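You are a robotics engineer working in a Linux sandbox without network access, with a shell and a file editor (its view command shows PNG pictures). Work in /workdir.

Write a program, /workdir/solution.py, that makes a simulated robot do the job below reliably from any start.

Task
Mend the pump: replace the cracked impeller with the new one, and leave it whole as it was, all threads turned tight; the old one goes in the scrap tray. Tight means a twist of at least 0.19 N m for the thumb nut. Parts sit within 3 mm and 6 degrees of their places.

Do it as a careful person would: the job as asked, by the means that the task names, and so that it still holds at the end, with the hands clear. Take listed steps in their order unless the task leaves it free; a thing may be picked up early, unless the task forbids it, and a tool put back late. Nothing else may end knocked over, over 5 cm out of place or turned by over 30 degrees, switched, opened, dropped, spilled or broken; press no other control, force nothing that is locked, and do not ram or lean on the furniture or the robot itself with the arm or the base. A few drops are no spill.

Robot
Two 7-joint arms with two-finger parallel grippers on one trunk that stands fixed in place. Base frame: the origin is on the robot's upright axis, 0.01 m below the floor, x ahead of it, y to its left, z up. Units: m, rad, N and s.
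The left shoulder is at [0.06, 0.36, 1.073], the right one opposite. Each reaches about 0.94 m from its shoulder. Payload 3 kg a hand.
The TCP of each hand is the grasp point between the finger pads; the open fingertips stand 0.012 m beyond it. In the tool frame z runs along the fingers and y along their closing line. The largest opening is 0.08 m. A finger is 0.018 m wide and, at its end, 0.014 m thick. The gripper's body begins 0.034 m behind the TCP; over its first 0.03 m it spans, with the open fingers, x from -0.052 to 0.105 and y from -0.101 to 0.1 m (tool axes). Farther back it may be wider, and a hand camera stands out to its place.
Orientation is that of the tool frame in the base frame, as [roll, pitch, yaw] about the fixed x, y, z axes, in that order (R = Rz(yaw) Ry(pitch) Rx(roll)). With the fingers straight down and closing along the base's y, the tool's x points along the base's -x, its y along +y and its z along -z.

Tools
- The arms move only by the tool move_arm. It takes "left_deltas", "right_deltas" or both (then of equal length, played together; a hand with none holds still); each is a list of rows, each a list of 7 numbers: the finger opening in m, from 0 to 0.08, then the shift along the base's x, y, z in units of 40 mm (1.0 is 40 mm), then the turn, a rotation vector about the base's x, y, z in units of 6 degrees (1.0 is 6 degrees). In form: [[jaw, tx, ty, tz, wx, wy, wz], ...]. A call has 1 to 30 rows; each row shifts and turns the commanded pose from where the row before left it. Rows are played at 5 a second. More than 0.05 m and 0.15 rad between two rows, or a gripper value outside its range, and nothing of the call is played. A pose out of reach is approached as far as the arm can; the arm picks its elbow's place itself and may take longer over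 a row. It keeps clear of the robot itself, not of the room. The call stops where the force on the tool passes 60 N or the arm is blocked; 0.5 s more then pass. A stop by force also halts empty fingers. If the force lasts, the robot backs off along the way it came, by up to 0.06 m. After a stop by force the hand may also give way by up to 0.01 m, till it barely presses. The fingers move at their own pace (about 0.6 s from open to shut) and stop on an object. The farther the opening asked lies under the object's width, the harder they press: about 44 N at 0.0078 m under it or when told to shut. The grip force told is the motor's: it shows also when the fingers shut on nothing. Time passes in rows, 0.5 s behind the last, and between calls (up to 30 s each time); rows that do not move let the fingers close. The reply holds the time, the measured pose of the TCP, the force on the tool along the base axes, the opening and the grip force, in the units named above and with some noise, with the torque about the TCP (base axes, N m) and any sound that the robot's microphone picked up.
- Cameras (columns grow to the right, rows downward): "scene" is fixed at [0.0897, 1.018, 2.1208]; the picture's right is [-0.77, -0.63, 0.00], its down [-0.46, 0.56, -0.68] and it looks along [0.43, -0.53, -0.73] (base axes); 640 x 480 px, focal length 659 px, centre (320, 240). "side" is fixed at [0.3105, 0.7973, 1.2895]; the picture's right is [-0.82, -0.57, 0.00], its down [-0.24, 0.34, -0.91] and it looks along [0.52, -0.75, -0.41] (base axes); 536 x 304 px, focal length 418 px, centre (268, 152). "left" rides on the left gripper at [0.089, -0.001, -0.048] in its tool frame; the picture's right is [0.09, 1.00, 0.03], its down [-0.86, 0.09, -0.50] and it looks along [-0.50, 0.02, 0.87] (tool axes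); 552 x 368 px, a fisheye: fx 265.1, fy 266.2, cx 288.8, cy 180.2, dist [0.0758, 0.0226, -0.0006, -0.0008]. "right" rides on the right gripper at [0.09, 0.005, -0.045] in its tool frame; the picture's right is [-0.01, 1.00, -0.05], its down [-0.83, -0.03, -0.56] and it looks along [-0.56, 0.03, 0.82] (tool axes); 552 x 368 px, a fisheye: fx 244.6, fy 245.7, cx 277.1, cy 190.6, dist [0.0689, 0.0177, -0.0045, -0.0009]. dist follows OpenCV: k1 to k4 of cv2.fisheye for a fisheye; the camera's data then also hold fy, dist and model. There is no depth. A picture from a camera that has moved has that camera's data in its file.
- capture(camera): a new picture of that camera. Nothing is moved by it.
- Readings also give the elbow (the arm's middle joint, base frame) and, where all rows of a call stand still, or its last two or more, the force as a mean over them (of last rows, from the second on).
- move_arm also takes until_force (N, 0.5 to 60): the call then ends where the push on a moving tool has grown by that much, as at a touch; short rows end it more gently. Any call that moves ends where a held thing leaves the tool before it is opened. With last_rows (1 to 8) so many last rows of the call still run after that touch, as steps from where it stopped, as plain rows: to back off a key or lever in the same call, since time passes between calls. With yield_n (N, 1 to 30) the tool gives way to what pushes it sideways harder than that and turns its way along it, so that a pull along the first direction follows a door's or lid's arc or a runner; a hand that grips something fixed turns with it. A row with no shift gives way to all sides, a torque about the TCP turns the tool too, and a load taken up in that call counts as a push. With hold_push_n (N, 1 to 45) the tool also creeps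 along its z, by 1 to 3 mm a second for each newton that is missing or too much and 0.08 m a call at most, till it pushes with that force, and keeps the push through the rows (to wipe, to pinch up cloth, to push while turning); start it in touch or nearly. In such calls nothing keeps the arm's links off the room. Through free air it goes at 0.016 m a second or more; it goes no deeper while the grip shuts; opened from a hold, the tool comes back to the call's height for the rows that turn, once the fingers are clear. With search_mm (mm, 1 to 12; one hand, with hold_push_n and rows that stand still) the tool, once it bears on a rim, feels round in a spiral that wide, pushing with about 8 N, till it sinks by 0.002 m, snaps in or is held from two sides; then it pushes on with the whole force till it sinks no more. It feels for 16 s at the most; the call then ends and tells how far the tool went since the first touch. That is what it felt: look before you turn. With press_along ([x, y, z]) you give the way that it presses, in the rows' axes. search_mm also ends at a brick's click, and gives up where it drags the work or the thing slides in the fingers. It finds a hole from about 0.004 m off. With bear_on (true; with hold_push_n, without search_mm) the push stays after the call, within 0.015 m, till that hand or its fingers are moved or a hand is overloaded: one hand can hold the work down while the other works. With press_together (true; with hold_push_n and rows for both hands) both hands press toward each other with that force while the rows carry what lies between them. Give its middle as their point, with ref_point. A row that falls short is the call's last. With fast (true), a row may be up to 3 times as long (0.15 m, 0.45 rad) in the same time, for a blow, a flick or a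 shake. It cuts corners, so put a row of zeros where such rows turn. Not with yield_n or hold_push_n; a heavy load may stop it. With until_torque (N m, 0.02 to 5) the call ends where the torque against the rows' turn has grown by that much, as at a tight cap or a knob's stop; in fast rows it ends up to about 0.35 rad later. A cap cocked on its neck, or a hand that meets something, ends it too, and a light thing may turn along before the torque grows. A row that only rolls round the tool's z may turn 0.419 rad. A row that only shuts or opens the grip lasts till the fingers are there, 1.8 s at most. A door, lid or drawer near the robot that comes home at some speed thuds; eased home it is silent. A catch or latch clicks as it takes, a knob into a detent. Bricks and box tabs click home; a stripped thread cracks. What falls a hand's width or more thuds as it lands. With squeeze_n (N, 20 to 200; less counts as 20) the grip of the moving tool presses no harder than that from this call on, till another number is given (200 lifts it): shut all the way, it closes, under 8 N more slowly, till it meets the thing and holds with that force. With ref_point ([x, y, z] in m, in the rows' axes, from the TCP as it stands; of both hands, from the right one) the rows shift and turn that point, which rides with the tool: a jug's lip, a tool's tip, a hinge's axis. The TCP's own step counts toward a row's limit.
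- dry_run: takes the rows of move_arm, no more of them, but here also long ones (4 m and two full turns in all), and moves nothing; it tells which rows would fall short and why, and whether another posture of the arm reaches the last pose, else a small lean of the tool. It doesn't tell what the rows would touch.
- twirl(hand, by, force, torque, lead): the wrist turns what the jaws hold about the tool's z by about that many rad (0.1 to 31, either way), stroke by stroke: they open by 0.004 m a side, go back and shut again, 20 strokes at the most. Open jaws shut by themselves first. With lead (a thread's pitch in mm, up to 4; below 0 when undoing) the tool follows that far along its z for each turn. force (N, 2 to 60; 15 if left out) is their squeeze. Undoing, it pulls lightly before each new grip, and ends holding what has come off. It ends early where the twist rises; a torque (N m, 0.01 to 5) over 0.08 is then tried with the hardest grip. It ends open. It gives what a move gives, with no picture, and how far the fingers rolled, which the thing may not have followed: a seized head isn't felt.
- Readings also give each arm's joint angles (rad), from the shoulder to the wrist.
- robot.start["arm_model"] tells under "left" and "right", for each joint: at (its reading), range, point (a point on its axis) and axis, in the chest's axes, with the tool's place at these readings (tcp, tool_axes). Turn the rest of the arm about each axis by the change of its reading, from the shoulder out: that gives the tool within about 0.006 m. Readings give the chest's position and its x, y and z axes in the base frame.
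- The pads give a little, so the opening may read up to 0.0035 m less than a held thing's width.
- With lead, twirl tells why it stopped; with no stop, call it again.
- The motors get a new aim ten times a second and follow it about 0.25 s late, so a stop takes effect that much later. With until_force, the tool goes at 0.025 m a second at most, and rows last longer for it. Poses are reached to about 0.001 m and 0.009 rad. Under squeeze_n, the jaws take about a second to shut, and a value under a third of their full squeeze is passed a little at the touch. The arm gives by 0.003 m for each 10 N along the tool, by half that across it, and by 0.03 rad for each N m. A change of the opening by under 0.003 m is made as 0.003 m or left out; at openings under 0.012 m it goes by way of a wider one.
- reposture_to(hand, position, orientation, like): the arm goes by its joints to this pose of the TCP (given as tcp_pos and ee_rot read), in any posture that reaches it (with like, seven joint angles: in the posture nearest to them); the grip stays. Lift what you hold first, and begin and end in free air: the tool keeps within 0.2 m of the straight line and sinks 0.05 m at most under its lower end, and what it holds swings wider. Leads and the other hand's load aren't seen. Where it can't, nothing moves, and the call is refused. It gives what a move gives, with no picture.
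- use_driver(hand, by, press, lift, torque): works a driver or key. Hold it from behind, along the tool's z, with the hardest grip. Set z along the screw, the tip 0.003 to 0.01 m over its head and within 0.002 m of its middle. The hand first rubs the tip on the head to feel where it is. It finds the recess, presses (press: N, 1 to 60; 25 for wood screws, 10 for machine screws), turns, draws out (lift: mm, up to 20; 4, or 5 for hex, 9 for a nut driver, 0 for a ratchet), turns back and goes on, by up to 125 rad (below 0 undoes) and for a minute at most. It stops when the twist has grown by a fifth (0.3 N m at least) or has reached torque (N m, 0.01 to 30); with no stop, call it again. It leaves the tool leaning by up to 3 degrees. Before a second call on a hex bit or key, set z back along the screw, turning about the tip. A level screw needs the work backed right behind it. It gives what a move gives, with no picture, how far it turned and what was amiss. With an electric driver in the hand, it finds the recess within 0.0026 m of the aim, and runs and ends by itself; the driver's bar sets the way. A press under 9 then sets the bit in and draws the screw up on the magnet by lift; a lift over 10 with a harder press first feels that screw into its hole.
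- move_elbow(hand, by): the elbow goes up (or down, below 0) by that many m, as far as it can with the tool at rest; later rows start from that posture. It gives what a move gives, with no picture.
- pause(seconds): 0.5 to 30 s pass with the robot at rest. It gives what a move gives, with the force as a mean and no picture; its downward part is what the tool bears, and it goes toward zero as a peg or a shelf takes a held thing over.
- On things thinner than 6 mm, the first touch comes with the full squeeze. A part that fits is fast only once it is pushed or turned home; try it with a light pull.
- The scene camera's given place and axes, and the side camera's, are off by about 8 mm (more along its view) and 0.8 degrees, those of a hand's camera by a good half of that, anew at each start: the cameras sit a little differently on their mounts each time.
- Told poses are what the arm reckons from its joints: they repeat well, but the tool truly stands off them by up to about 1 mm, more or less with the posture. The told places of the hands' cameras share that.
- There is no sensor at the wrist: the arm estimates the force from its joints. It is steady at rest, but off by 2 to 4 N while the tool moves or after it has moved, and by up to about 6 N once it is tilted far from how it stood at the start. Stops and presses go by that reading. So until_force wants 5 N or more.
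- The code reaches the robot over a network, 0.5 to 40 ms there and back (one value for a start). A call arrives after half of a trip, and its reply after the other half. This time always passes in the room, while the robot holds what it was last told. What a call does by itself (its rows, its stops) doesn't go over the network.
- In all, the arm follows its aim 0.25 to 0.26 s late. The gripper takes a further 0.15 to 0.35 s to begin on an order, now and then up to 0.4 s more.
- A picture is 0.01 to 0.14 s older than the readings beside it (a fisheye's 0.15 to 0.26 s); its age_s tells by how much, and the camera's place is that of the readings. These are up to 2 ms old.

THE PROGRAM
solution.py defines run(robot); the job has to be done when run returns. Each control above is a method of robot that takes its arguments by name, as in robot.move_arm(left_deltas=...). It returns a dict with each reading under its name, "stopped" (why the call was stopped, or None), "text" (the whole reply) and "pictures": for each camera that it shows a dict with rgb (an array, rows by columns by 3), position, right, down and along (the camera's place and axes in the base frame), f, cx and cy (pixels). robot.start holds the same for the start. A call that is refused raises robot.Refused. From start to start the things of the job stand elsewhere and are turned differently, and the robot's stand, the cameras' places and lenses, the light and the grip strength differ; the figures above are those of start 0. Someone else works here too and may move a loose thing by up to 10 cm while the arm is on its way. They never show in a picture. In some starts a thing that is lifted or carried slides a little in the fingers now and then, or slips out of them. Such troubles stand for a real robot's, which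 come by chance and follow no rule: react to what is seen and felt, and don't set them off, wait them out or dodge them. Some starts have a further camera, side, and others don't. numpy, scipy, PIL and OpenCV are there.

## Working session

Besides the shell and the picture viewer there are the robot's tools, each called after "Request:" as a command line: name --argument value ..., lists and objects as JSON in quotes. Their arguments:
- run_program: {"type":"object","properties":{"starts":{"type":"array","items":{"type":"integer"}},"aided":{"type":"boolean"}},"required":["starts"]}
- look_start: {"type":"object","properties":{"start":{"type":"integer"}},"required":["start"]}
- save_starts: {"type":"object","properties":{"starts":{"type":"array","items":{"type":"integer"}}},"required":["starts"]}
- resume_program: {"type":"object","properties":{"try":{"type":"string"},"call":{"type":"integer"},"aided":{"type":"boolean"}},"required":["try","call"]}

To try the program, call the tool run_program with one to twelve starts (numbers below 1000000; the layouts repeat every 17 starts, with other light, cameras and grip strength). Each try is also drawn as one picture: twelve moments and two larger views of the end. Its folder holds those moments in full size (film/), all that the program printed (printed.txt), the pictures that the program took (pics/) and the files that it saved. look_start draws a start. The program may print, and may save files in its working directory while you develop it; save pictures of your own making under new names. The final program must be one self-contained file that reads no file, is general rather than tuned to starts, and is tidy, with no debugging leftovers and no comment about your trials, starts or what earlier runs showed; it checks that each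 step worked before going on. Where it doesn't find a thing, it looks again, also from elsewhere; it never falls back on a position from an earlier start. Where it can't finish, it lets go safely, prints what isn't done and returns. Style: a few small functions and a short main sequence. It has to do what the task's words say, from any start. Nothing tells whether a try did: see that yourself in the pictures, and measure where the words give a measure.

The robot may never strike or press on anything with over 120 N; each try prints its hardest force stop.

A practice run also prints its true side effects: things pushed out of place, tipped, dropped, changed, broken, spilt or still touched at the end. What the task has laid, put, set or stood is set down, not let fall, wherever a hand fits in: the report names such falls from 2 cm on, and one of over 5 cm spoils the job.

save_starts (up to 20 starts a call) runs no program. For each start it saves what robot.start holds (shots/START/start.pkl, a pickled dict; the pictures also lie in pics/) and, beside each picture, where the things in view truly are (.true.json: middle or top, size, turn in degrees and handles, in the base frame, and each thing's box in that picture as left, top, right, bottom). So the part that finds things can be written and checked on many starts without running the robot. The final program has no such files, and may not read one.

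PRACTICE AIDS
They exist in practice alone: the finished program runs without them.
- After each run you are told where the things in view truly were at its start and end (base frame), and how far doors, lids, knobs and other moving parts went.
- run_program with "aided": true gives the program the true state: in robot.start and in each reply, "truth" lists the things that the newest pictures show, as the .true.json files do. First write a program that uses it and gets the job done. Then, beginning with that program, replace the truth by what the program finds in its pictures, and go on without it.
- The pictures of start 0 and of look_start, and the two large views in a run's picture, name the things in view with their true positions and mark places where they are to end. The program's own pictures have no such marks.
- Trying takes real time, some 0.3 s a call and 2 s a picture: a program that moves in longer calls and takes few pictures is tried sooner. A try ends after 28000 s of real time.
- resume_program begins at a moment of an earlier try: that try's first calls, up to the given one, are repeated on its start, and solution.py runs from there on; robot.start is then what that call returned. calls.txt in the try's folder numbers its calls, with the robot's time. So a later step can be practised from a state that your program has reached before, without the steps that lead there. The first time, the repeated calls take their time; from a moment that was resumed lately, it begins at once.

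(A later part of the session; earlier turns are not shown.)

View /workdir/v/a.png

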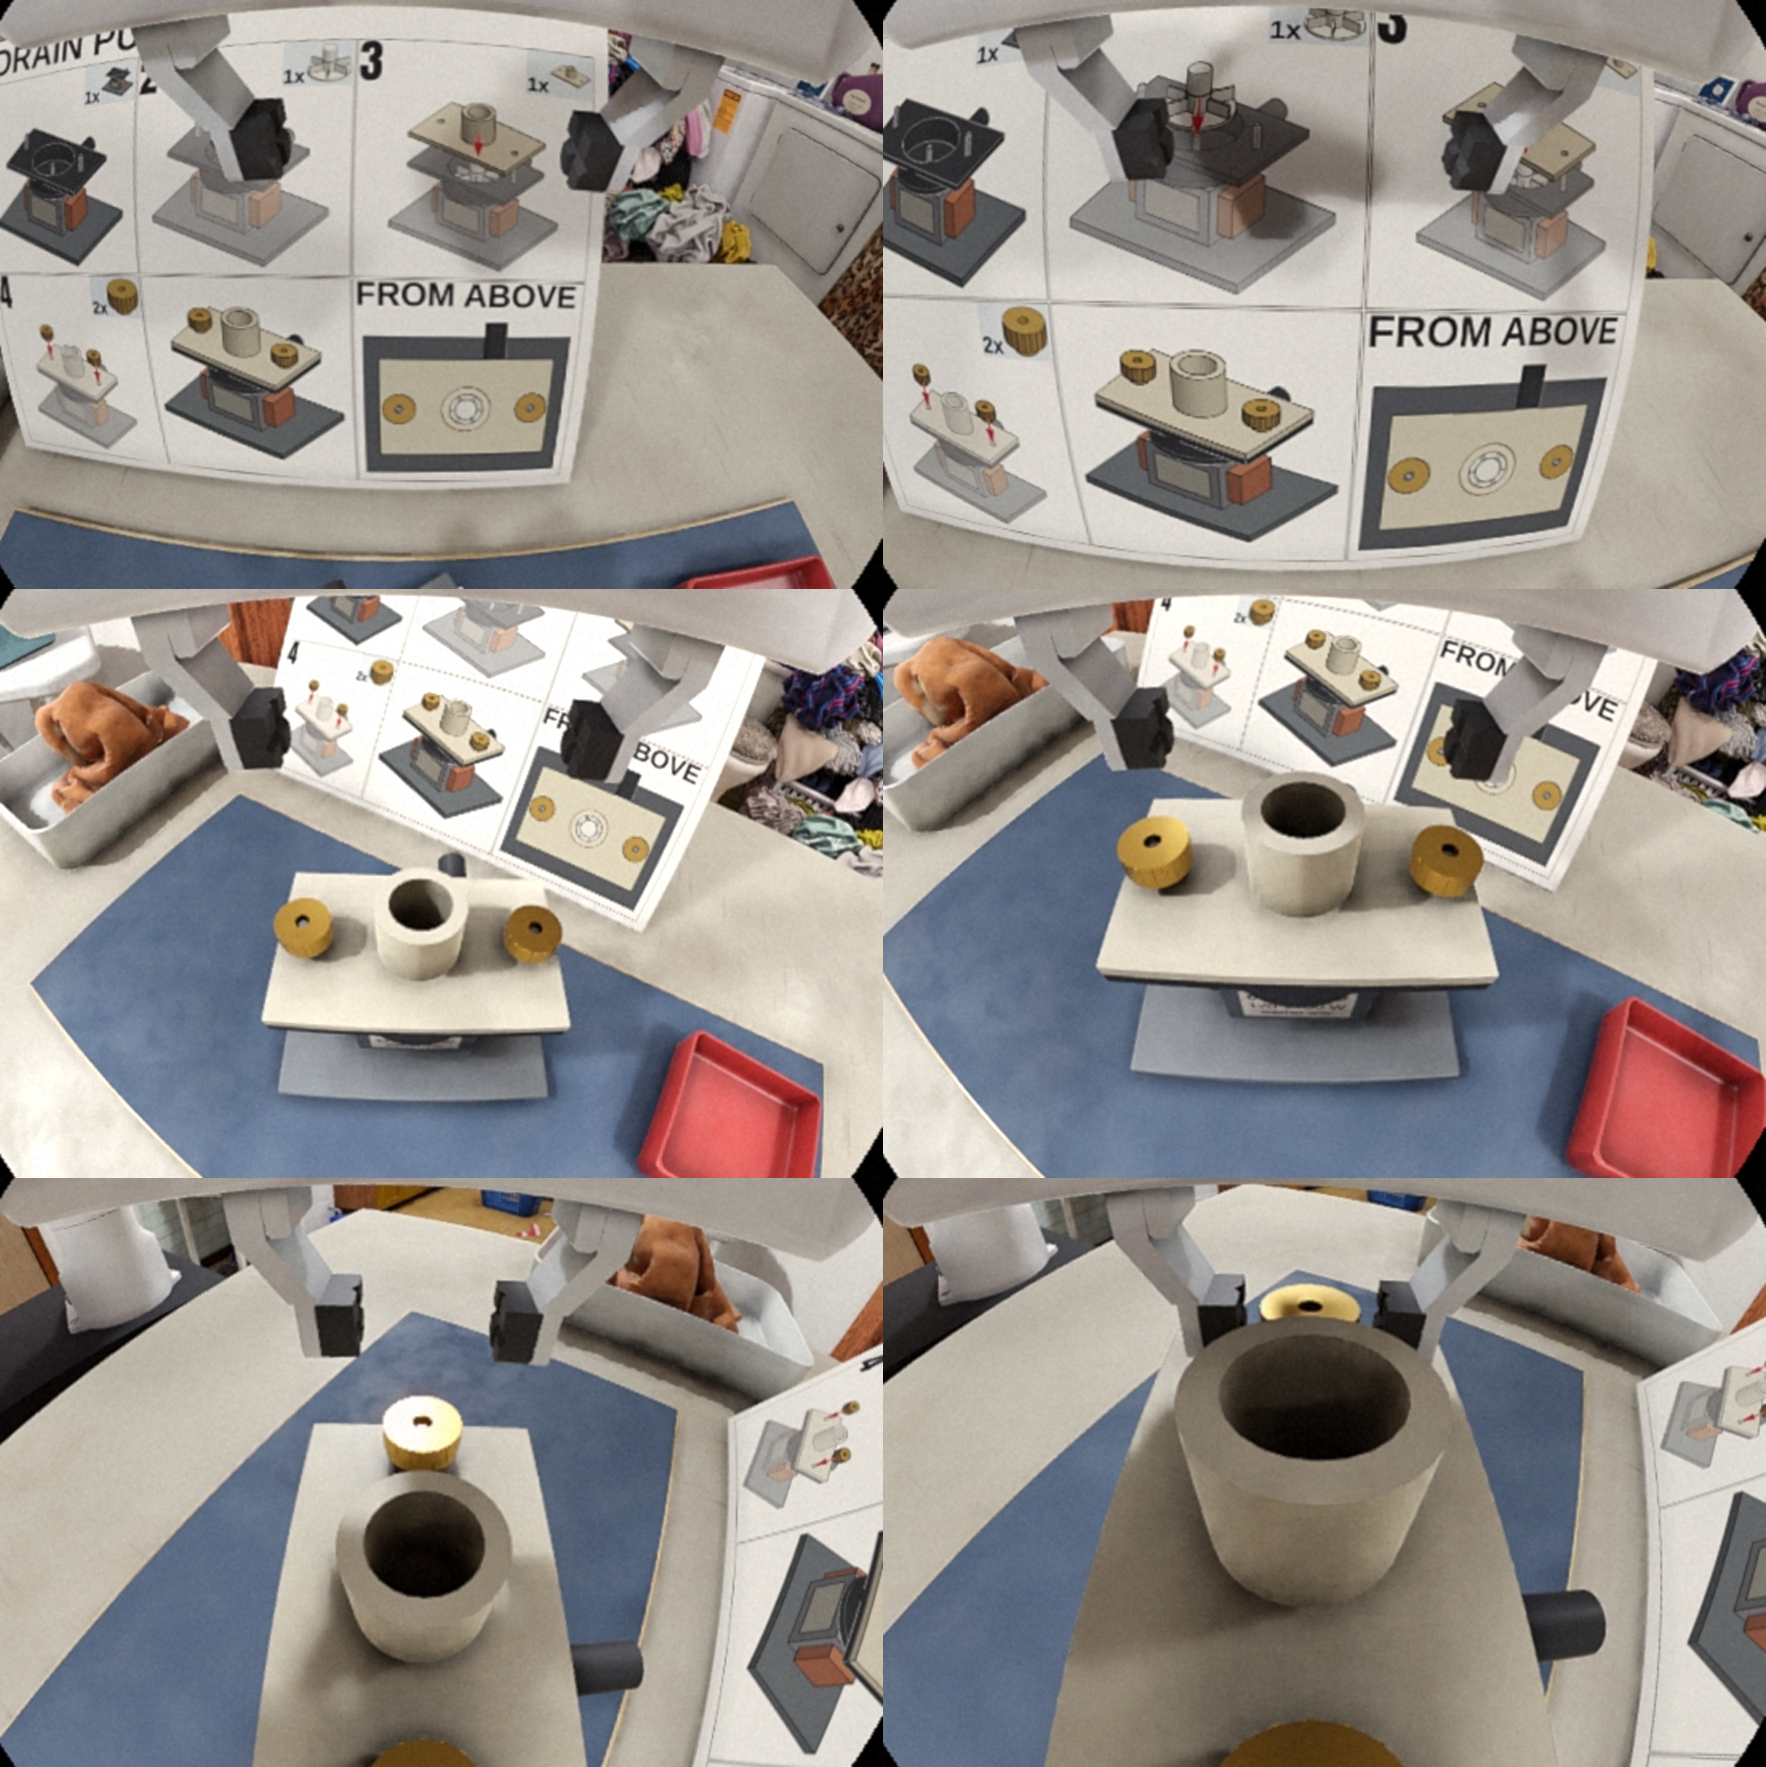

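```bash
cd /workdir && cat > dev/base.py <<'EOF'
import numpy as np, cv2, pickle
from scipy.spatial.transform import Rotation as Rot
np.set_printoptions(precision=4, suppress=True, linewidth=200)
DOWN = np.diag([-1.0, 1.0, -1.0])
UP=np.array([0,0,1.0])
def rz(a): return Rot.from_rotvec([0,0,a]).as_matrix()
def ry(a): return Rot.from_rotvec([0,a,0]).as_matrix()
def down(yaw=0.0, lean=0.0): return rz(yaw) @ ry(-lean) @ DOWN
class Arm:
    def __init__(s, robot, side):
        s.robot, s.side, s.r = robot, side, robot.start
        if side+'_width' not in s.r: s.r=robot.pause(seconds=0.5)
        s.jaw = s.r[side+'_width'] if s.r[side+'_grip_force']<3 else 0.0
        s.jaw=min(s.jaw,0.08)
        s.sync()
    def sync(s): s.cp,s.cR=s.pos,s.R
    def g(s,k): return np.array(s.r[s.side+'_'+k])
    @property
    def pos(s): return s.g('tcp_pos')
    @property
    def R(s): return Rot.from_euler('xyz', s.g('ee_rot')).as_matrix()
    def show(s,tag=''):
        if tag is None: return
        extra=[l for l in s.r['text'].split('\n') if not l.startswith(('left_','right_','chest','t:','left joints','right joints'))]
        print(tag,'t',s.r['t'],'p',s.pos,'e',np.round((s.pos-s.cp)*1e3,1),np.round(Rot.from_matrix(s.R@s.cR.T).as_rotvec(),3),'F',s.g('force'),'T',s.g('wrist_torque'),'w',s.g('width'),s.g('grip_force'),*extra)
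    def rows(s, rows, **kw):
        out=[]
        for j,d,w in rows:
            out.append([float(x) for x in [j,*(np.array(d)/0.04),*(np.array(w)/np.radians(6))]])
            s.cp=s.cp+d; s.cR=Rot.from_rotvec(w).as_matrix()@s.cR
        s.r = s.robot.move_arm(**{s.side+'_deltas':out}, **kw)
        if s.r['stopped']: s.sync()
        return s.r
    def go(s, p=None, R=None, jaw=None, step=0.045, turn=0.14, rest=0, tag='go', **kw):
        if jaw is not None: s.jaw=jaw
        d=np.zeros(3) if p is None else np.array(p)-s.cp
        w=np.zeros(3) if R is None else Rot.from_matrix(R@s.cR.T).as_rotvec()
        n=int(max(1,np.ceil(np.linalg.norm(d)/step),np.ceil(np.linalg.norm(w)/turn)))
        rows=[(s.jaw,d/n,w/n)]*n+[(s.jaw,np.zeros(3),np.zeros(3))]*rest
        for i in range(0,len(rows),30):
            if s.rows(rows[i:i+30],**kw)['stopped']: break
        s.show(tag)
    def grip(s,jaw,tag='grip',**kw):
        s.jaw=jaw; s.rows([(jaw,np.zeros(3),np.zeros(3))],**kw); s.show(tag)
    def twirl(s,**kw):
        s.r=s.robot.twirl(hand=s.side,**kw); s.sync(); s.jaw=min(0.08,float(s.g('width'))); s.show('twirl %s'%kw)
    def snap(s,name,cam=None):
        r=s.robot.capture(camera=cam or s.side)
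        p=r['pictures'][cam or s.side]
        pickle.dump(dict(pic=p,truth=r.get('truth'),pos=s.pos,R=s.R),open(name+'.pkl','wb'))
        return r
def things(r,name): 
    t=r['truth']; t=t['things'] if isinstance(t,dict) else t
    return [x for x in t if x['name']==name]
def tell(r,names=('drain pump','pump cover','thumb nut','new impeller','cracked impeller')):
    t=r['truth']; t=t['things'] if isinstance(t,dict) else t
    print('      ',' | '.join('%s %s %s %s'%(x['name'],x['centre'],x['yaw'],x['tilt']) for x in t if x['name'] in names))
EOF
cat dev/base.py - > solution.py <<'EOF'
def run(robot):
    a=Arm(robot,'left')
    c=np.array(things(robot.start,'pump cover')[0]['centre'])
    nuts=[np.array(t['centre']) for t in things(robot.start,'thumb nut')]
    yaw=np.radians(things(robot.start,'pump cover')[0]['yaw']+90)
    board=things(robot.start,'drain pump')[0]['foot_top_z'][0]
    mid=yaw-np.pi/2; h=np.radians(45)
    for i,n in enumerate(nuts):
        a.go(n+[0,0,0.06],down(mid-h),jaw=0.035,rest=2)
        p=n+[0,0,0.008]
        a.go(p,step=0.015,rest=2)
        for k in range(30):
            a.grip(0.0,squeeze_n=30,tag='grip' if k<2 else None)
            if k==0:
                for j in range(6): a.go(p,down(mid-h+0.03*(j+1)),rest=2,tag='  crack')
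            p=p+[0,0,0.0015/4]
            a.go(p,down(mid+h),turn=0.14,rest=2,tag='stroke %d'%k)
            f0=a.g('force')[2]
            a.go(p+[0,0,0.002],rest=2,tag='  pull')
            free=a.g('force')[2]-f0>-2.5 and a.cp[2]-a.pos[2]<0.001
            r=a.snap('s%d_%d'%(i,k)); tell(r,('thumb nut','drain pump'))
            if free and k>5: break
            a.go(p,tag=None)
            a.grip(0.035,tag='open' if k<2 else None)
            a.go(p,down(mid-h),turn=0.4,rest=1,tag='back' if k<2 else None)
        a.go(p+[0,0,0.02],step=0.005,until_force=8,tag='lift')
        tell(a.snap('lift%d'%i))
        if a.r['stopped']: return
        a.go(p+[0,0,0.06])
        spot=np.array([0.60,0.42+0.06*i,board+0.016])
        a.go([*spot[:2],a.cp[2]],down(0))
        a.go(spot+[0,0,0.01]); a.snap('held%d'%i)
        a.go(spot-[0,0,0.004],step=0.002,until_force=5,tag='set')
        a.grip(0.04); a.go(a.cp+[0,0,0.15]); tell(a.snap('set%d'%i))
EOF
```

```text
(no output)
```

Request:
run_program --starts '[1]' --aided true

```text
start 1: the program ran to its end; ended at 595 s after 456 calls; force stops 0; side effects: none; picture: runs/004_start1/film.png
truly, at the start (base frame, m): drain pump middle [0.704, 0.273, 0.847], turned -51.0 degrees; new impeller middle [0.649, 0.066, 0.816], turned 11.0 degrees; pump cover middle [0.7, 0.269, 0.896], turned -51.0 degrees; thumb nut middle [0.667, 0.31, 0.891], turned -51.0 degrees; thumb nut middle [0.732, 0.228, 0.891], turned -51.0 degrees; scrap tray top [0.748, 0.051, 0.802], turned -86.0 degrees; scrap tray middle [0.748, 0.051, 0.811], turned -86.0 degrees; blue work board middle [0.676, 0.241, 0.794], turned -80.0 degrees
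truly, at the end (base frame, m): drain pump middle [0.703, 0.272, 0.847], turned -51.0 degrees; new impeller middle [0.649, 0.066, 0.816], turned 11.0 degrees; pump cover middle [0.699, 0.269, 0.896], turned -51.0 degrees; thumb nut middle [0.666, 0.309, 0.897], turned 129.0 degrees; thumb nut middle [0.732, 0.228, 0.897], turned 129.0 degrees; scrap tray top [0.748, 0.051, 0.802], turned -86.0 degrees; blue work board middle [0.675, 0.241, 0.794], turned -80.0 degrees; orange t-shirt middle [0.684, 0.736, 0.824], its own corners (two of the hem, then the upper outer ends) [[0.705, 0.66, 0.794], [0.682, 0.729, 0.794], [0.769, 0.805, 0.794], [0.62, 0.666, 0.794]], the middle of its top edge [0.688, 0.823, 0.798], 21% lying open; wash basin middle [0.693, 0.735, 0.817], turned 12.0 degrees; drain pump leaflet middle [0.927, 0.389, 0.922], turned -81.0 degrees; scrap tray middle [0.748, 0.051, 0.811], turned -86.0 degrees
07] F [-0.1  1.  -0.7] T [-0.1  -0.02  0.34] w 0.0248 28.9
       drain pump [0.703, 0.272, 0.847] -51.0 0 | thumb nut [0.666, 0.309, 0.897] 129.0 0 | thumb nut [0.732, 0.228, 0.898] -51.0 0
stroke 28 t 571.0 p [0.733  0.2279 0.8989] e [  1.   -0.1 -11. ] [ 0.001 -0.002  0.003] F [ 3.4 -1.5 -1.3] T [ 0.17 -0.12  0.11] w 0.0248 28.8
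  pull t 572.1 p [0.7331 0.2282 0.901 ] e [  1.1   0.2 -10.9] [-0.  0.  0.] F [-1.1 -0.7 -2. ] T [ 0.11 -0.2   0.01] w 0.0248 28.6
       drain pump [0.703, 0.272, 0.847] -51.0 0 | thumb nut [0.666, 0.309, 0.897] 129.0 0 | thumb nut [0.732, 0.228, 0.899] 39.0 0
stroke 29 t 580.0 p [0.733  0.2277 0.8989] e [  1.   -0.3 -11.4] [0.002 0.002 0.003] F [-1.2  0.  -2.2] T [-0.21 -0.19  0.12] w 0.0248 29.0
  pull t 581.1 p [0.7329 0.2278 0.9011] e [  0.9  -0.2 -11.2] [0.002 0.002 0.003] F [-1.4  0.1 -3.4] T [-0.17 -0.23  0.2 ] w 0.0248 28.5
       drain pump [0.703, 0.272, 0.847] -51.0 0 | thumb nut [0.666, 0.309, 0.897] 129.0 0 | thumb nut [0.732, 0.228, 0.899] 129.0 0
lift t 585.8 p [0.7323 0.2275 0.9189] e [  0.3  -0.5 -11.4] [0.005 0.001 0.004] F [-0.1 -0.1 -2.4] T [-0.19 -0.11  0.13] w 0.0348 0.0
       drain pump [0.703, 0.272, 0.847] -51.0 0 | new impeller [0.649, 0.066, 0.816] 11.0 0 | pump cover [0.699, 0.269, 0.896] -51.0 0 | thumb nut [0.666, 0.309, 0.897] 129.0 0 | thumb nut [0.732, 0.228, 0.897] 129.0 0
go t 586.7 p [0.7326 0.2276 0.9593] e [  0.6  -0.4 -11. ] [0.005 0.001 0.005] F [ 0.1 -0.4 -1.3] T [0.08 0.06 0.04] w 0.0348 0.2
go t 589.7 p [0.5999 0.4795 0.9585] e [ -0.1  -0.5 -11.8] [-0.002 -0.     0.007] F [-0.8 -0.2 -1.7] T [-0.01 -0.22  0.07] w 0.0348 0.1
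go t 591.0 p [0.6009 0.4798 0.8128] e [  0.9  -0.2 -11.2] [-0.002  0.003  0.004] F [-0.5  1.3 -0.7] T [-0.28 -0.08  0.06] w 0.0348 0.0
set t 592.2 p [0.6007 0.4796 0.8108] e [0. 0. 0.] [0. 0. 0.] F [-1.2  0.  -0.2] T [-0.13 -0.13  0.14] w 0.0348 0.0 stopped in row 3 (left hand): the force on the tool changed by as much as was asked; the commanded pose now lies on the row's line, as far along as the tool got
grip t 593.3 p [0.6007 0.4797 0.8108] e [0.  0.1 0. ] [0. 0. 0.] F [-0.9  0.1 -0.3] T [-0.15 -0.12  0.12] w 0.0398 0.1
go t 594.6 p [0.6002 0.4791 0.9605] e [-0.5 -0.5 -0.3] [ 0.002  0.    -0.   ] F [ 1.3 -0.1 -1.1] T [0.06 0.07 0.14] w 0.0398 0.1
       drain pump [0.703, 0.272, 0.847] -51.0 0 | new impeller [0.649, 0.066, 0.816] 11.0 0 | pump cover [0.699, 0.269, 0.896] -51.0 0 | thumb nut [0.666, 0.309, 0.897] 129.0 0 | thumb nut [0.732, 0.228, 0.897] 129.0 0
```

```bash
cd /workdir; cut -c1-260 $(ls -d runs/* | tail -1)/printed.txt | head -80
```

```text
go t 3.4 p [0.6663 0.3102 0.9503] e [-0.7  0.2 -0.7] [-0.002 -0.004 -0.002] F [-3.3  0.1 -0.6] T [-0.2  -0.3  -0.06] w 0.0347 0.0
go t 5.1 p [0.6668 0.3105 0.8991] e [-0.2  0.5  0.1] [-0.002 -0.001 -0.002] F [-0.2  0.7 -2.8] T [-0.16 -0.1   0.22] w 0.0347 0.1
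grip t 6.6 p [0.6671 0.3105 0.8992] e [0.1 0.5 0.2] [-0.002 -0.001 -0.   ] F [-1.6  1.3 -2. ] T [-0.18 -0.24  0.15] w 0.0244 28.1
  crack t 7.7 p [0.667  0.3105 0.8993] e [0.  0.5 0.3] [-0.002 -0.001 -0.002] F [ 1.4  1.9 -3.5] T [-0.17 -0.18  0.03] w 0.0244 28.2
  crack t 8.9 p [0.667  0.3105 0.8992] e [0.  0.5 0.2] [-0.002 -0.    -0.003] F [-2.3  1.7 -0.8] T [-0.09  0.21  0.07] w 0.0244 28.3
  crack t 10.0 p [0.667  0.3105 0.8992] e [0.  0.5 0.2] [-0.002  0.    -0.001] F [ 1.2  2.3 -1.8] T [-0.18  0.23  0.01] w 0.0244 28.2
  crack t 11.1 p [0.667  0.3105 0.8992] e [0.  0.5 0.2] [-0.002  0.001 -0.003] F [ 0.3  1.6 -1.4] T [-0.12  0.14  0.04] w 0.0244 28.6
  crack t 12.2 p [0.667  0.3105 0.8992] e [0.  0.5 0.2] [-0.002 -0.001 -0.002] F [-0.1  1.2 -2.2] T [-0.19 -0.04  0.05] w 0.0244 28.2
  crack t 13.4 p [0.667  0.3105 0.8992] e [0.  0.5 0.2] [-0.002 -0.001 -0.   ] F [-1.   0.9 -2.4] T [-0.12 -0.02  0.01] w 0.0244 28.1
stroke 0 t 16.3 p [0.6667 0.3101 0.8994] e [-0.3  0.1  0. ] [-0.001 -0.002  0.005] F [-0.6  1.5  0.4] T [-0.22 -0.02  0.  ] w 0.0244 28.5
  pull t 17.4 p [0.6667 0.3101 0.8994] e [-0.3  0.1 -2. ] [ 0.    -0.002  0.001] F [ 0.3  1.2 -4.7] T [-0.24 -0.06  0.02] w 0.0244 28.8
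       drain pump [0.704, 0.273, 0.847] -51.0 0 | thumb nut [0.667, 0.31, 0.891] 39.0 0 | thumb nut [0.732, 0.229, 0.891] -51.0 0
open t 19.1 p [0.6664 0.3099 0.898 ] e [-0.6 -0.1 -1.4] [ 0.    -0.002  0.001] F [-0.6  0.7 -2.1] T [-0.21 -0.05  0.01] w 0.0354 0.2
back t 20.6 p [0.6664 0.3102 0.8985] e [-0.6  0.2 -0.9] [ 0.005 -0.002 -0.   ] F [ 1.3  0.4 -1.2] T [-0.17 -0.02  0.13] w 0.0354 0.1
grip t 21.9 p [0.6664 0.31   0.899 ] e [-0.6  0.  -0.4] [ 0.004 -0.002  0.001] F [ 0.7 -0.3 -0.4] T [-0.01 -0.01  0.12] w 0.0244 27.9
stroke 1 t 25.3 p [0.6662 0.3097 0.8992] e [-0.8 -0.3 -0.6] [0.002 0.002 0.   ] F [-0.9  2.1 -2.1] T [-0.25 -0.19  0.22] w 0.0244 27.7
  pull t 26.4 p [0.6662 0.3097 0.8992] e [-0.8 -0.3 -2.6] [ 0.002  0.004 -0.002] F [-0.5  1.9 -4.7] T [-0.24 -0.2   0.22] w 0.0244 27.7
       drain pump [0.703, 0.273, 0.847] -51.0 0 | thumb nut [0.666, 0.31, 0.892] 129.0 0 | thumb nut [0.732, 0.229, 0.891] -51.0 0
open t 28.1 p [0.6662 0.3097 0.8993] e [-0.8 -0.3 -0.5] [ 0.002  0.002 -0.002] F [-0.7  1.6 -1.9] T [-0.21 -0.18  0.21] w 0.0354 0.1
back t 29.6 p [0.6662 0.31   0.899 ] e [-0.8  0.  -0.8] [ 0.002  0.    -0.005] F [ 0.6  1.3 -1.5] T [-0.14 -0.04  0.13] w 0.0354 0.0
stroke 2 t 34.2 p [0.6662 0.3097 0.8993] e [-0.8 -0.3 -0.8] [0.001 0.002 0.004] F [ 0.   0.3 -0.5] T [-0.34 -0.07  0.07] w 0.0244 28.1
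  pull t 35.4 p [0.6662 0.3097 0.8993] e [-0.8 -0.3 -2.8] [-0.     0.001  0.002] F [ 0.3  0.2 -3.1] T [-0.33 -0.08  0.06] w 0.0244 27.7
       drain pump [0.703, 0.273, 0.847] -51.0 0 | thumb nut [0.666, 0.31, 0.892] -141.0 0 | thumb nut [0.732, 0.229, 0.891] -51.0 0
stroke 3 t 43.4 p [0.666  0.3098 0.8993] e [-1.  -0.2 -1.2] [-0.     0.002  0.005] F [-4.1 -1.7 -1.2] T [ 0.02 -0.1  -0.02] w 0.0244 27.3
  pull t 44.5 p [0.666  0.3098 0.8993] e [-1.  -0.2 -3.2] [-0.     0.002  0.005] F [-3.3 -1.9 -3.1] T [ 0.02 -0.13 -0.01] w 0.0244 27.3
       drain pump [0.703, 0.273, 0.847] -51.0 0 | thumb nut [0.666, 0.31, 0.892] -50.0 0 | thumb nut [0.732, 0.229, 0.891] -51.0 0
stroke 4 t 52.6 p [0.6662 0.3098 0.8989] e [-0.8 -0.2 -2. ] [ 0.002 -0.     0.   ] F [0.  1.3 0.1] T [-0.27 -0.05  0.17] w 0.0244 28.1
  pull t 53.7 p [0.6662 0.3098 0.8989] e [-0.8 -0.2 -4. ] [ 0.002 -0.     0.   ] F [ 1.   1.3 -5.1] T [-0.28 -0.04  0.17] w 0.0244 27.6
       drain pump [0.703, 0.273, 0.847] -51.0 0 | thumb nut [0.666, 0.31, 0.892] 39.0 0 | thumb nut [0.732, 0.229, 0.891] -51.0 0
stroke 5 t 61.6 p [0.6662 0.3098 0.8992] e [-0.8 -0.2 -2.1] [-0.001 -0.002  0.   ] F [-1.6  1.  -0.2] T [-0.09 -0.03  0.15] w 0.0244 28.6
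  pull t 62.7 p [0.6662 0.3098 0.8992] e [-0.8 -0.2 -4.1] [-0.     0.    -0.002] F [-0.8  0.8 -5. ] T [-0.08 -0.06  0.15] w 0.0244 28.9
       drain pump [0.703, 0.273, 0.847] -51.0 0 | thumb nut [0.666, 0.31, 0.893] 129.0 0 | thumb nut [0.732, 0.229, 0.891] -51.0 0
stroke 6 t 70.8 p [0.6661 0.3098 0.8991] e [-0.9 -0.2 -2.5] [ 0.004 -0.     0.002] F [ 0.4  1.  -1.1] T [-0.19  0.07  0.19] w 0.0244 27.5
  pull t 71.9 p [0.6661 0.3098 0.8991] e [-0.9 -0.2 -4.5] [ 0.004 -0.     0.   ] F [ 0.9  1.  -3.7] T [-0.21  0.07  0.19] w 0.0244 27.6
       drain pump [0.703, 0.273, 0.847] -51.0 0 | thumb nut [0.666, 0.31, 0.893] -140.0 0 | thumb nut [0.732, 0.229, 0.891] -51.0 0
stroke 7 t 79.8 p [0.6659 0.3099 0.8994] e [-1.1 -0.1 -2.6] [0.002 0.002 0.003] F [-4.6  0.9  2.2] T [-0.1  -0.03 -0.04] w 0.0244 27.5
  pull t 80.9 p [0.666  0.3099 0.8994] e [-1.  -0.1 -4.6] [0.002 0.001 0.002] F [-3.3  0.8 -1.7] T [-0.12 -0.08 -0.04] w 0.0244 27.8
       drain pump [0.703, 0.273, 0.847] -51.0 0 | thumb nut [0.666, 0.31, 0.893] -50.0 0 | thumb nut [0.732, 0.229, 0.891] -51.0 0
stroke 8 t 89.2 p [0.6662 0.3099 0.8991] e [-0.8 -0.1 -3.3] [-0.     0.002  0.002] F [-0.1  0.7 -0.3] T [-0.23 -0.11  0.07] w 0.0244 27.2
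  pull t 90.3 p [0.6662 0.3099 0.8991] e [-0.8 -0.1 -5.3] [-0.     0.002  0.002] F [ 0.5  0.1 -5.7] T [-0.21 -0.15  0.06] w 0.0244 26.8
       drain pump [0.703, 0.273, 0.847] -51.0 0 | thumb nut [0.666, 0.31, 0.893] 40.0 0 | thumb nut [0.732, 0.229, 0.891] -51.0 0
stroke 9 t 98.5 p [0.6661 0.31   0.8996] e [-0.9  0.  -3.2] [-0.001  0.004  0.005] F [-5.4  0.5  1.1] T [-0.13 -0.1   0.05] w 0.0244 28.1
  pull t 99.7 p [0.6662 0.31   0.8996] e [-0.8  0.  -5.2] [0.001 0.004 0.003] F [-4.1  0.2 -2.9] T [-0.1  -0.11  0.08] w 0.0244 27.6
       drain pump [0.703, 0.273, 0.847] -51.0 0 | thumb nut [0.666, 0.31, 0.893] 130.0 0 | thumb nut [0.732, 0.229, 0.891] -51.0 0
stroke 10 t 107.7 p [0.6661 0.3101 0.8985] e [-0.9  0.1 -4.6] [-0.004 -0.002  0.005] F [-3.6  0.4 -1.5] T [-0.19 -0.08  0.  ] w 0.0244 27.4
  pull t 108.9 p [0.666  0.3102 0.8989] e [-1.   0.2 -6.2] [-0.004 -0.004  0.002] F [ 0.1  0.8 -8. ] T [-0.23 -0.09  0.01] w 0.0244 27.6
       drain pump [0.703, 0.273, 0.847] -51.0 0 | thumb nut [0.666, 0.31, 0.894] -140.0 0 | thumb nut [0.732, 0.229, 0.891] -51.0 0
stroke 11 t 116.9 p [0.6661 0.3102 0.8993] e [-0.9  0.2 -4.2] [-0.     0.    -0.002] F [-0.2  0.8 -2.5] T [-0.16  0.01  0.07] w 0.0244 28.3
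  pull t 118.0 p [0.6661 0.3102 0.8993] e [-0.9  0.2 -6.2] [-0.     0.    -0.003] F [ 0.3  0.9 -5.1] T [-0.18  0.03  0.08] w 0.0244 28.0
       drain pump [0.703, 0.273, 0.847] -51.0 0 | thumb nut [0.666, 0.31, 0.894] -50.0 0 | thumb nut [0.732, 0.229, 0.891] -51.0 0
stroke 12 t 126.1 p [0.6663 0.3102 0.8987] e [-0.7  0.2 -5.2] [ 0.001 -0.002 -0.002] F [-2.3  1.4 -0.4] T [-0.38 -0.31  0.26] w 0.0244 27.4
  pull t 127.2 p [0.6663 0.3102 0.8987] e [-0.7  0.2 -7.2] [ 0.001 -0.002 -0.004] F [-1.5  1.4 -5.9] T [-0.39 -0.3   0.25] w 0.0244 27.4
       drain pump [0.703, 0.273, 0.847] -51.0 0 | thumb nut [0.666, 0.31, 0.894] 40.0 0 | thumb nut [0.732, 0.229, 0.891] -51.0 0
stroke 13 t 135.1 p [0.6662 0.3102 0.8993] e [-0.8  0.2 -5. ] [-0.001 -0.004  0.002] F [-0.5  0.3 -0.4] T [-0.22 -0.14  0.19] w 0.0244 27.6
  pull t 136.2 p [0.6662 0.3102 0.8993] e [-0.8  0.2 -7. ] [-0.001 -0.004  0.   ] F [-0.7  0.2 -3.2] T [-0.2  -0.19  0.19] w 0.0244 27.6
       drain pump [0.703, 0.273, 0.847] -51.0 0 | thumb nut [0.666, 0.31, 0.894] 130.0 0 | thumb nut [0.732, 0.229, 0.891] -51.0 0
stroke 14 t 144.3 p [0.6659 0.3103 0.8993] e [-1.1  0.3 -5.3] [0.002 0.004 0.002] F [-4.1  0.1  0.2] T [-0.33 -0.08  0.17] w 0.0244 27.6
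  pull t 145.4 p [0.6659 0.3103 0.8993] e [-1.1  0.3 -7.3] [0.002 0.005 0.002] F [-3.3  0.  -1.7] T [-0.31 -0.08  0.16] w 0.0244 27.1
       drain pump [0.703, 0.273, 0.847] -51.0 0 | thumb nut [0.666, 0.31, 0.895] -140.0 0 | thumb nut [0.732, 0.229, 0.891] -51.0 0
stroke 15 t 153.4 p [0.6664 0.3102 0.8991] e [-0.6  0.2 -5.9] [-0.     0.002  0.002] F [ 0.4  0.4 -0.2] T [-0.2   0.09  0.16] w 0.0243 27.5
  pull t 154.6 p [0.6664 0.3102 0.8991] e [-0.6  0.2 -7.9] [0.    0.004 0.   ] F [ 1.1  0.5 -5.6] T [-0.22  0.08  0.16] w 0.0243 27.2
       drain pump [0.703, 0.273, 0.847] -51.0 0 | thumb nut [0.666, 0.31, 0.895] -50.0 0 | thumb nut [0.732, 0.229, 0.891] -51.0 0
stroke 16 t 162.4 p [0.6658 0.3101 0.899 ] e [-1.2  0.1 -6.4] [-0.     0.003  0.007] F [-4.8 -0.3 -0.5] T [-0.17 -0.11  0.08] w 0.0243 27.1
  pull t 163.6 p [0.6659 0.3101 0.899 ] e [-1.1  0.1 -8.4] [0.002 0.003 0.005] F [-3.5 -0.5 -5.3] T [-0.15 -0.14  0.09] w 0.0243 27.8
       drain pump [0.704, 0.273, 0.847] -51.0 0 | thumb nut [0.666, 0.31, 0.895] 40.0 0 | thumb nut [0.732, 0.229, 0.891] -51.0 0
stroke 17 t 172.0 p [0.6665 0.3102 0.899 ] e [-0.5  0.2 -6.8] [-0.001  0.002  0.002] F [ 1.5  0.  -0.7] T [-0.08  0.11  0.07] w 0.0243 27.0
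  pull t 173.2 p [0.6665 0.3102 0.899 ] e [-0.5  0.2 -8.8] [0.001 0.002 0.   ] F [ 2.   0.3 -6. ] T [-0.1   0.08  0.08] w 0.0243 26.7
       drain pump [0.704, 0.273, 0.847] -51.0 0 | thumb nut [0.666, 0.31, 0.895] 130.0 0 | thumb nut [0.732, 0.229, 0.891] -51.0 0
stroke 18 t 181.4 p [0.6663 0.3103 0.8994] e [-0.7  0.3 -6.7] [-0.002  0.     0.002] F [ 0.4 -1.3  2.6] T [0.02 0.11 0.09] w 0.0243 27.1
  pull t 182.6 p [0.6663 0.3103 0.8994] e [-0.7  0.3 -8.7] [-0.002  0.    -0.002] F [ 1.9 -1.6 -2.8] T [0.03 0.11 0.11] w 0.0243 27.4
       drain pump [0.703, 0.273, 0.847] -51.0 0 | thumb nut [0.666, 0.31, 0.896] -140.0 0 | thumb nut [0.732, 0.229, 0.891] -51.0 0
stroke 19 t 190.8 p [0.6662 0.3103 0.8989] e [-0.8  0.3 -7.6] [ 0.001 -0.     0.003] F [-0.9 -0.3 -0.6] T [-0.16 -0.03  0.1 ] w 0.0243 27.6
  pull t 191.9 p [0.6662 0.3103 0.899 ] e [-0.8  0.3 -9.5] [ 0.001 -0.     0.003] F [-0.2 -0.5 -6.1] T [-0.14 -0.06  0.1 ] w 0.0243 27.4
       drain pump [0.703, 0.273, 0.847] -51.0 0 | thumb nut [0.666, 0.31, 0.896] -50.0 0 | thumb nut [0.732, 0.229, 0.891] -51.0 0
stroke 20 t 200.4 p [0.6667 0.3103 0.8992] e [-0.3  0.3 -7.7] [-0.001  0.     0.003] F [-3.2  0.2  2.3] T [-0.16 -0.22  0.18] w 0.0243 27.5
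  pull t 201.5 p [0.6667 0.3103 0.8992] e [-0.3  0.3 -9.7] [ 0.001 -0.     0.   ] F [-1.8  0.4 -3.1] T [-0.16 -0.22  0.19] w 0.0243 27.4
       drain pump [0.704, 0.273, 0.847] -51.0 0 | thumb nut [0.666, 0.31, 0.896] 40.0 0 | thumb nut [0.732, 0.229, 0.891] -51.0 0
stroke 21 t 209.6 p [0.6665 0.3104 0.8989] e [-0.5  0.4 -8.4] [-0.     0.    -0.002] F [-0.6  0.6 -0.9] T [-0.21  0.09  0.16] w 0.0248 28.5
  pull t 210.7 p [0.6665 0.3104 0.8989] e [ -0.5   0.4 -10.4] [-0.     0.    -0.002] F [ 0.   0.5 -6.1] T [-0.2   0.07  0.16] w 0.0248 28.5
       drain pump [0.704, 0.273, 0.847] -51.0 0 | thumb nut [0.666, 0.31, 0.896] 130.0 0 | thumb nut [0.732, 0.229, 0.891] -51.0 0
```

```bash
cd /workdir; cut -c1-200 runs/004_start1/printed.txt | sed -n '81,120p'; ls -l --time-style=full-iso runs/004_start1/*.pkl | head -3; cat runs/004_start1/calls.txt | sed -n '9,26p'
```

```text
stroke 22 t 218.7 p [0.6661 0.3104 0.8993] e [-0.9  0.4 -8.3] [ 0.002 -0.     0.005] F [-4.4 -0.4  3.1] T [-0.13  0.03  0.04] w 0.0243 27.6
  pull t 219.9 p [0.6661 0.3104 0.8994] e [ -0.9   0.4 -10.2] [ 0.001 -0.002  0.002] F [ 0.  -0.3 -3.2] T [-0.12  0.    0.07] w 0.0243 27.4
       drain pump [0.703, 0.273, 0.847] -51.0 0 | thumb nut [0.666, 0.31, 0.897] -140.0 0 | thumb nut [0.732, 0.23, 0.891] -51.0 0
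stroke 23 t 228.3 p [0.6665 0.3104 0.8987] e [-0.5  0.4 -9.3] [-0.001 -0.006 -0.003] F [ 0.3 -0.2 -2. ] T [-0.02  0.    0.1 ] w 0.0248 27.8
  pull t 229.4 p [0.6665 0.3104 0.8988] e [ -0.5   0.4 -11.2] [-0.001 -0.004 -0.003] F [ 0.7 -0.3 -7.4] T [-0.04 -0.02  0.1 ] w 0.0248 28.6
       drain pump [0.703, 0.273, 0.847] -51.0 0 | thumb nut [0.666, 0.31, 0.897] -51.0 0 | thumb nut [0.732, 0.23, 0.891] -51.0 0
stroke 24 t 237.5 p [0.6665 0.3103 0.8991] e [-0.5  0.3 -9.3] [ 0.001  0.002 -0.002] F [ 1.6 -0.4 -1.6] T [0.01 0.16 0.14] w 0.0248 28.3
  pull t 238.6 p [0.6665 0.3103 0.8991] e [ -0.5   0.3 -11.3] [ 0.001  0.002 -0.002] F [ 1.7 -0.6 -4.2] T [0.   0.13 0.14] w 0.0248 28.3
       drain pump [0.704, 0.273, 0.847] -51.0 0 | thumb nut [0.666, 0.311, 0.897] 39.0 0 | thumb nut [0.732, 0.23, 0.891] -51.0 0
stroke 25 t 246.5 p [0.6665 0.3105 0.8993] e [-0.5  0.5 -9.5] [-0.001  0.003  0.007] F [-0.7  1.4  0.9] T [-0.29 -0.07  0.14] w 0.0248 28.7
  pull t 247.6 p [0.6663 0.3104 0.9003] e [ -0.7   0.4 -10.5] [-0.001  0.002  0.002] F [-0.1  1.2 -2.2] T [-0.25 -0.06  0.12] w 0.0248 29.1
       drain pump [0.704, 0.273, 0.847] -51.0 0 | thumb nut [0.666, 0.311, 0.898] 129.0 0 | thumb nut [0.732, 0.23, 0.891] -51.0 0
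stroke 26 t 255.5 p [0.6668 0.3104 0.8988] e [ -0.2   0.4 -10.3] [-0.     0.     0.002] F [ 0.3  1.4 -2.1] T [-0.3  -0.03  0.19] w 0.0248 29.0
  pull t 256.6 p [0.6667 0.3103 0.9008] e [ -0.3   0.3 -10.3] [-0.     0.     0.002] F [ 0.5  1.9 -2.9] T [-0.27  0.08  0.15] w 0.0248 29.1
       drain pump [0.704, 0.274, 0.847] -51.0 0 | thumb nut [0.666, 0.311, 0.899] -141.0 0 | thumb nut [0.732, 0.23, 0.891] -51.0 0
stroke 27 t 264.5 p [0.6667 0.3107 0.899 ] e [ -0.3   0.7 -10.5] [ 0.001 -0.004  0.   ] F [ 0.9  0.2 -1.1] T [-0.08  0.12  0.06] w 0.0248 28.9
  pull t 265.6 p [0.6665 0.3107 0.9008] e [ -0.5   0.7 -10.7] [ 0.001 -0.004 -0.002] F [ 1.4  0.5 -2.6] T [-0.07  0.12  0.08] w 0.0248 29.0
       drain pump [0.704, 0.274, 0.847] -51.0 0 | thumb nut [0.666, 0.311, 0.899] -51.0 0 | thumb nut [0.732, 0.23, 0.891] -51.0 0
stroke 28 t 273.6 p [0.6668 0.3101 0.8992] e [ -0.2   0.1 -10.7] [ 0.    -0.005  0.002] F [ 3.1  1.8 -2.3] T [-0.4   0.04  0.07] w 0.0248 28.5
  pull t 274.8 p [0.6669 0.3104 0.9003] e [ -0.1   0.4 -11.6] [ 0.    -0.005  0.   ] F [-0.1  1.4 -2.7] T [-0.33 -0.02  0.08] w 0.0248 28.3
       drain pump [0.704, 0.274, 0.847] -51.0 0 | thumb nut [0.666, 0.311, 0.899] 39.0 1 | thumb nut [0.732, 0.23, 0.891] -51.0 0
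stroke 29 t 282.8 p [0.6666 0.3107 0.8989] e [ -0.4   0.7 -11.4] [-0.002 -0.005 -0.005] F [-1.2  0.5 -2. ] T [-0.33 -0.01 -0.02] w 0.0248 28.8
  pull t 284.0 p [0.6666 0.3108 0.9003] e [ -0.4   0.8 -12. ] [-0.002 -0.005 -0.005] F [-1.   0.5 -2.4] T [-0.31  0.02 -0.04] w 0.0248 28.8
       drain pump [0.704, 0.274, 0.847] -51.0 0 | thumb nut [0.666, 0.311, 0.899] 129.0 0 | thumb nut [0.732, 0.23, 0.891] -51.0 0
lift t 288.7 p [0.6667 0.3104 0.9183] e [ -0.3   0.4 -12. ] [ 0.002 -0.002  0.002] F [ 1.7  1.  -2.7] T [-0.2   0.11  0.03] w 0.0348 0.1
       drain pump [0.704, 0.274, 0.847] -51.0 0 | new impeller [0.65, 0.066, 0.816] 11.0 0 | pump cover [0.699, 0.27, 0.896] -51.0 0 | thumb nut [0.666, 0.311, 0.897] 129.0 0 | thumb nut [0.732, 0.23,
go t 289.5 p [0.6663 0.3104 0.9585] e [ -0.7   0.4 -11.8] [ 0.002 -0.001  0.002] F [ 1.6  0.1 -1.9] T [-0.17  0.28  0.04] w 0.0348 0.0
go t 292.4 p [0.5996 0.4204 0.9588] e [ -0.4   0.4 -11.5] [ 0.002 -0.004  0.002] F [ 0.7  0.9 -0.2] T [-0.01  0.14  0.05] w 0.0348 0.1
go t 293.7 p [0.5994 0.4214 0.8127] e [ -0.6   1.4 -11.3] [ 0.002 -0.004 -0.002] F [-0.5  0.5 -0.1] T [-0.02  0.06  0.21] w 0.0348 0.1
set t 295.0 p [0.5989 0.4212 0.8104] e [0. 0. 0.] [0. 0. 0.] F [-0.2  1.   0.2] T [0.03 0.09 0.17] w 0.0347 0.1 stopped in row 4 (left hand): the force on the tool changed by as much as was asked; the
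grip t 296.1 p [0.5989 0.4212 0.8104] e [0. 0. 0.] [0. 0. 0.] F [-0.3  0.9 -0.3] T [-0.01  0.08  0.21] w 0.0398 0.0
go t 297.4 p [0.5988 0.421  0.9604] e [-0.1 -0.2  0. ] [0. 0. 0.] F [ 0.4 -0.1 -2.7] T [-0.04  0.    0.02] w 0.0398 0.0
       drain pump [0.704, 0.274, 0.847] -51.0 0 | new impeller [0.65, 0.066, 0.816] 11.0 0 | pump cover [0.699, 0.27, 0.896] -51.0 0 | thumb nut [0.666, 0.311, 0.897] 129.0 0 | thumb nut [0.732, 0.23,
go t 300.8 p [0.7328 0.2276 0.951 ] e [ 0.8 -0.4  0. ] [0.002 0.003 0.006] F [-0.2  0.1 -0.7] T [-0.22  0.08 -0.07] w 0.0347 0.1
go t 302.5 p [0.7322 0.2275 0.8987] e [ 0.2 -0.5 -0.3] [0.002 0.003 0.006] F [ 0.2  0.7 -0.6] T [-0.28  0.02  0.  ] w 0.0347 0.1
grip t 303.8 p [0.7323 0.2274 0.8988] e [ 0.3 -0.6 -0.2] [0.    0.004 0.006] F [-1.5  0.9 -0.1] T [-0.33 -0.26  0.06] w 0.0244 28.1
  crack t 305.0 p [0.7323 0.2274 0.8988] e [ 0.3 -0.6 -0.2] [ 0.     0.002 -0.   ] F [ 2.3  0.4 -0.8] T [-0.32  0.08 -0.05] w 0.0244 28.1
  crack t 306.1 p [0.7324 0.2274 0.8988] e [ 0.4 -0.6 -0.2] [0.    0.002 0.004] F [0.3 0.7 0.3] T [-0.19  0.33  0.01] w 0.0244 28.4
  crack t 307.2 p [0.7325 0.2274 0.8988] e [ 0.5 -0.6 -0.2] [-0.    -0.001  0.005] F [ 0.8  1.1 -0.2] T [-0.24 -0.24  0.04] w 0.0244 28.5
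  crack t 308.3 p [0.7325 0.2274 0.8988] e [ 0.5 -0.6 -0.2] [-0.     0.001 -0.   ] F [-1.9  2.1  0.4] T [-0.18 -0.13  0.06] w 0.0244 28.1
-rw-r--r-- 1 agent agent 611888 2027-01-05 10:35:46.469924071 +0000 runs/004_start1/held0.pkl
-rw-r--r-- 1 agent agent 611888 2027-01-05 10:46:11.989417176 +0000 runs/004_start1/held1.pkl
-rw-r--r-- 1 agent agent 611888 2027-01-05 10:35:42.605614953 +0000 runs/004_start1/lift0.pkl
9 13.4 s move_arm
10 16.3 s move_arm
11 17.4 s move_arm
12 17.4 s capture
13 18.2 s move_arm
14 19.1 s move_arm
15 20.6 s move_arm
16 21.9 s move_arm
17 25.3 s move_arm
18 26.4 s move_arm
19 26.4 s capture
20 27.1 s move_arm
21 28.1 s move_arm
22 29.6 s move_arm
23 30.9 s move_arm
24 34.2 s move_arm
25 35.4 s move_arm
26 35.4 s capture
```

```bash
cd /workdir && cat dev/base.py - > solution.py <<'EOF'
import time
def run(robot):
    print('wall',time.time())
    a=Arm(robot,'left')
    Z=np.zeros(3)
    p=np.array([0.70,0.3,1.0]); a.go(p,down(-1.57),jaw=0.035,rest=3)
    print(a.r.keys())
    for k in range(3):
        a.rows([(0.035,np.array([0,0,3e-5]),np.array([0,0,0.1*s])) for s in [1]*12+[-1]*12]); a.show('tiny+roll')
    for k in range(3):
        a.rows([(0.035,np.array([0,0,3e-5]),Z)]*24); a.show('tiny')
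    for k in range(3):
        try:
            a.rows([(0.035,np.array([0,0,1e-4]),np.array([0,0,0.4*s])) for s in [1]*3+[0]+[-1]*3]); a.show('shift+fastroll')
        except robot.Refused as e: print('refused',e)
    for k in range(3):
        a.rows([(0.035,np.array([0,0,1e-4]),np.array([0,0,0.44*s])) for s in [1]*3+[0]+[-1]*3],fast=True); a.show('shift+fast')
    for k in range(8):
        a.rows([(0.035,np.array([2e-4,0,0]),Z)]); a.show('x .2')
    for k in range(8):
        a.rows([(0.035,np.array([0,-2e-4,0]),Z)]); a.show('y -.2')
    for k in range(3):
        a.r=robot.pause(seconds=1.0); a.show('pause')
    for tgt in ([0.72,0.25,0.99],[0.80,0.2,1.0],[0.6,0.1,1.0]):
        tgt=np.array(tgt); a.sync(); a.go(tgt,down(0),rest=1)
        for k in range(4):
            a.go(a.cp+(tgt-a.pos),tag=None); print('   corr',np.round((a.pos-tgt)*1e3,1),a.g('force'))
    a.go([0.75,0.36,1.0],down(0))
    for dx in (0.10,0.11,0.12,0.14):
        r=robot.dry_run(left_deltas=[[0.035,dx/0.04,0,-0.1/0.04,0,0,0]]); print(dx,{k:v for k,v in r.items() if k!='truth'})
    print('wall',time.time())
EOF
```

```text
(no output)
```

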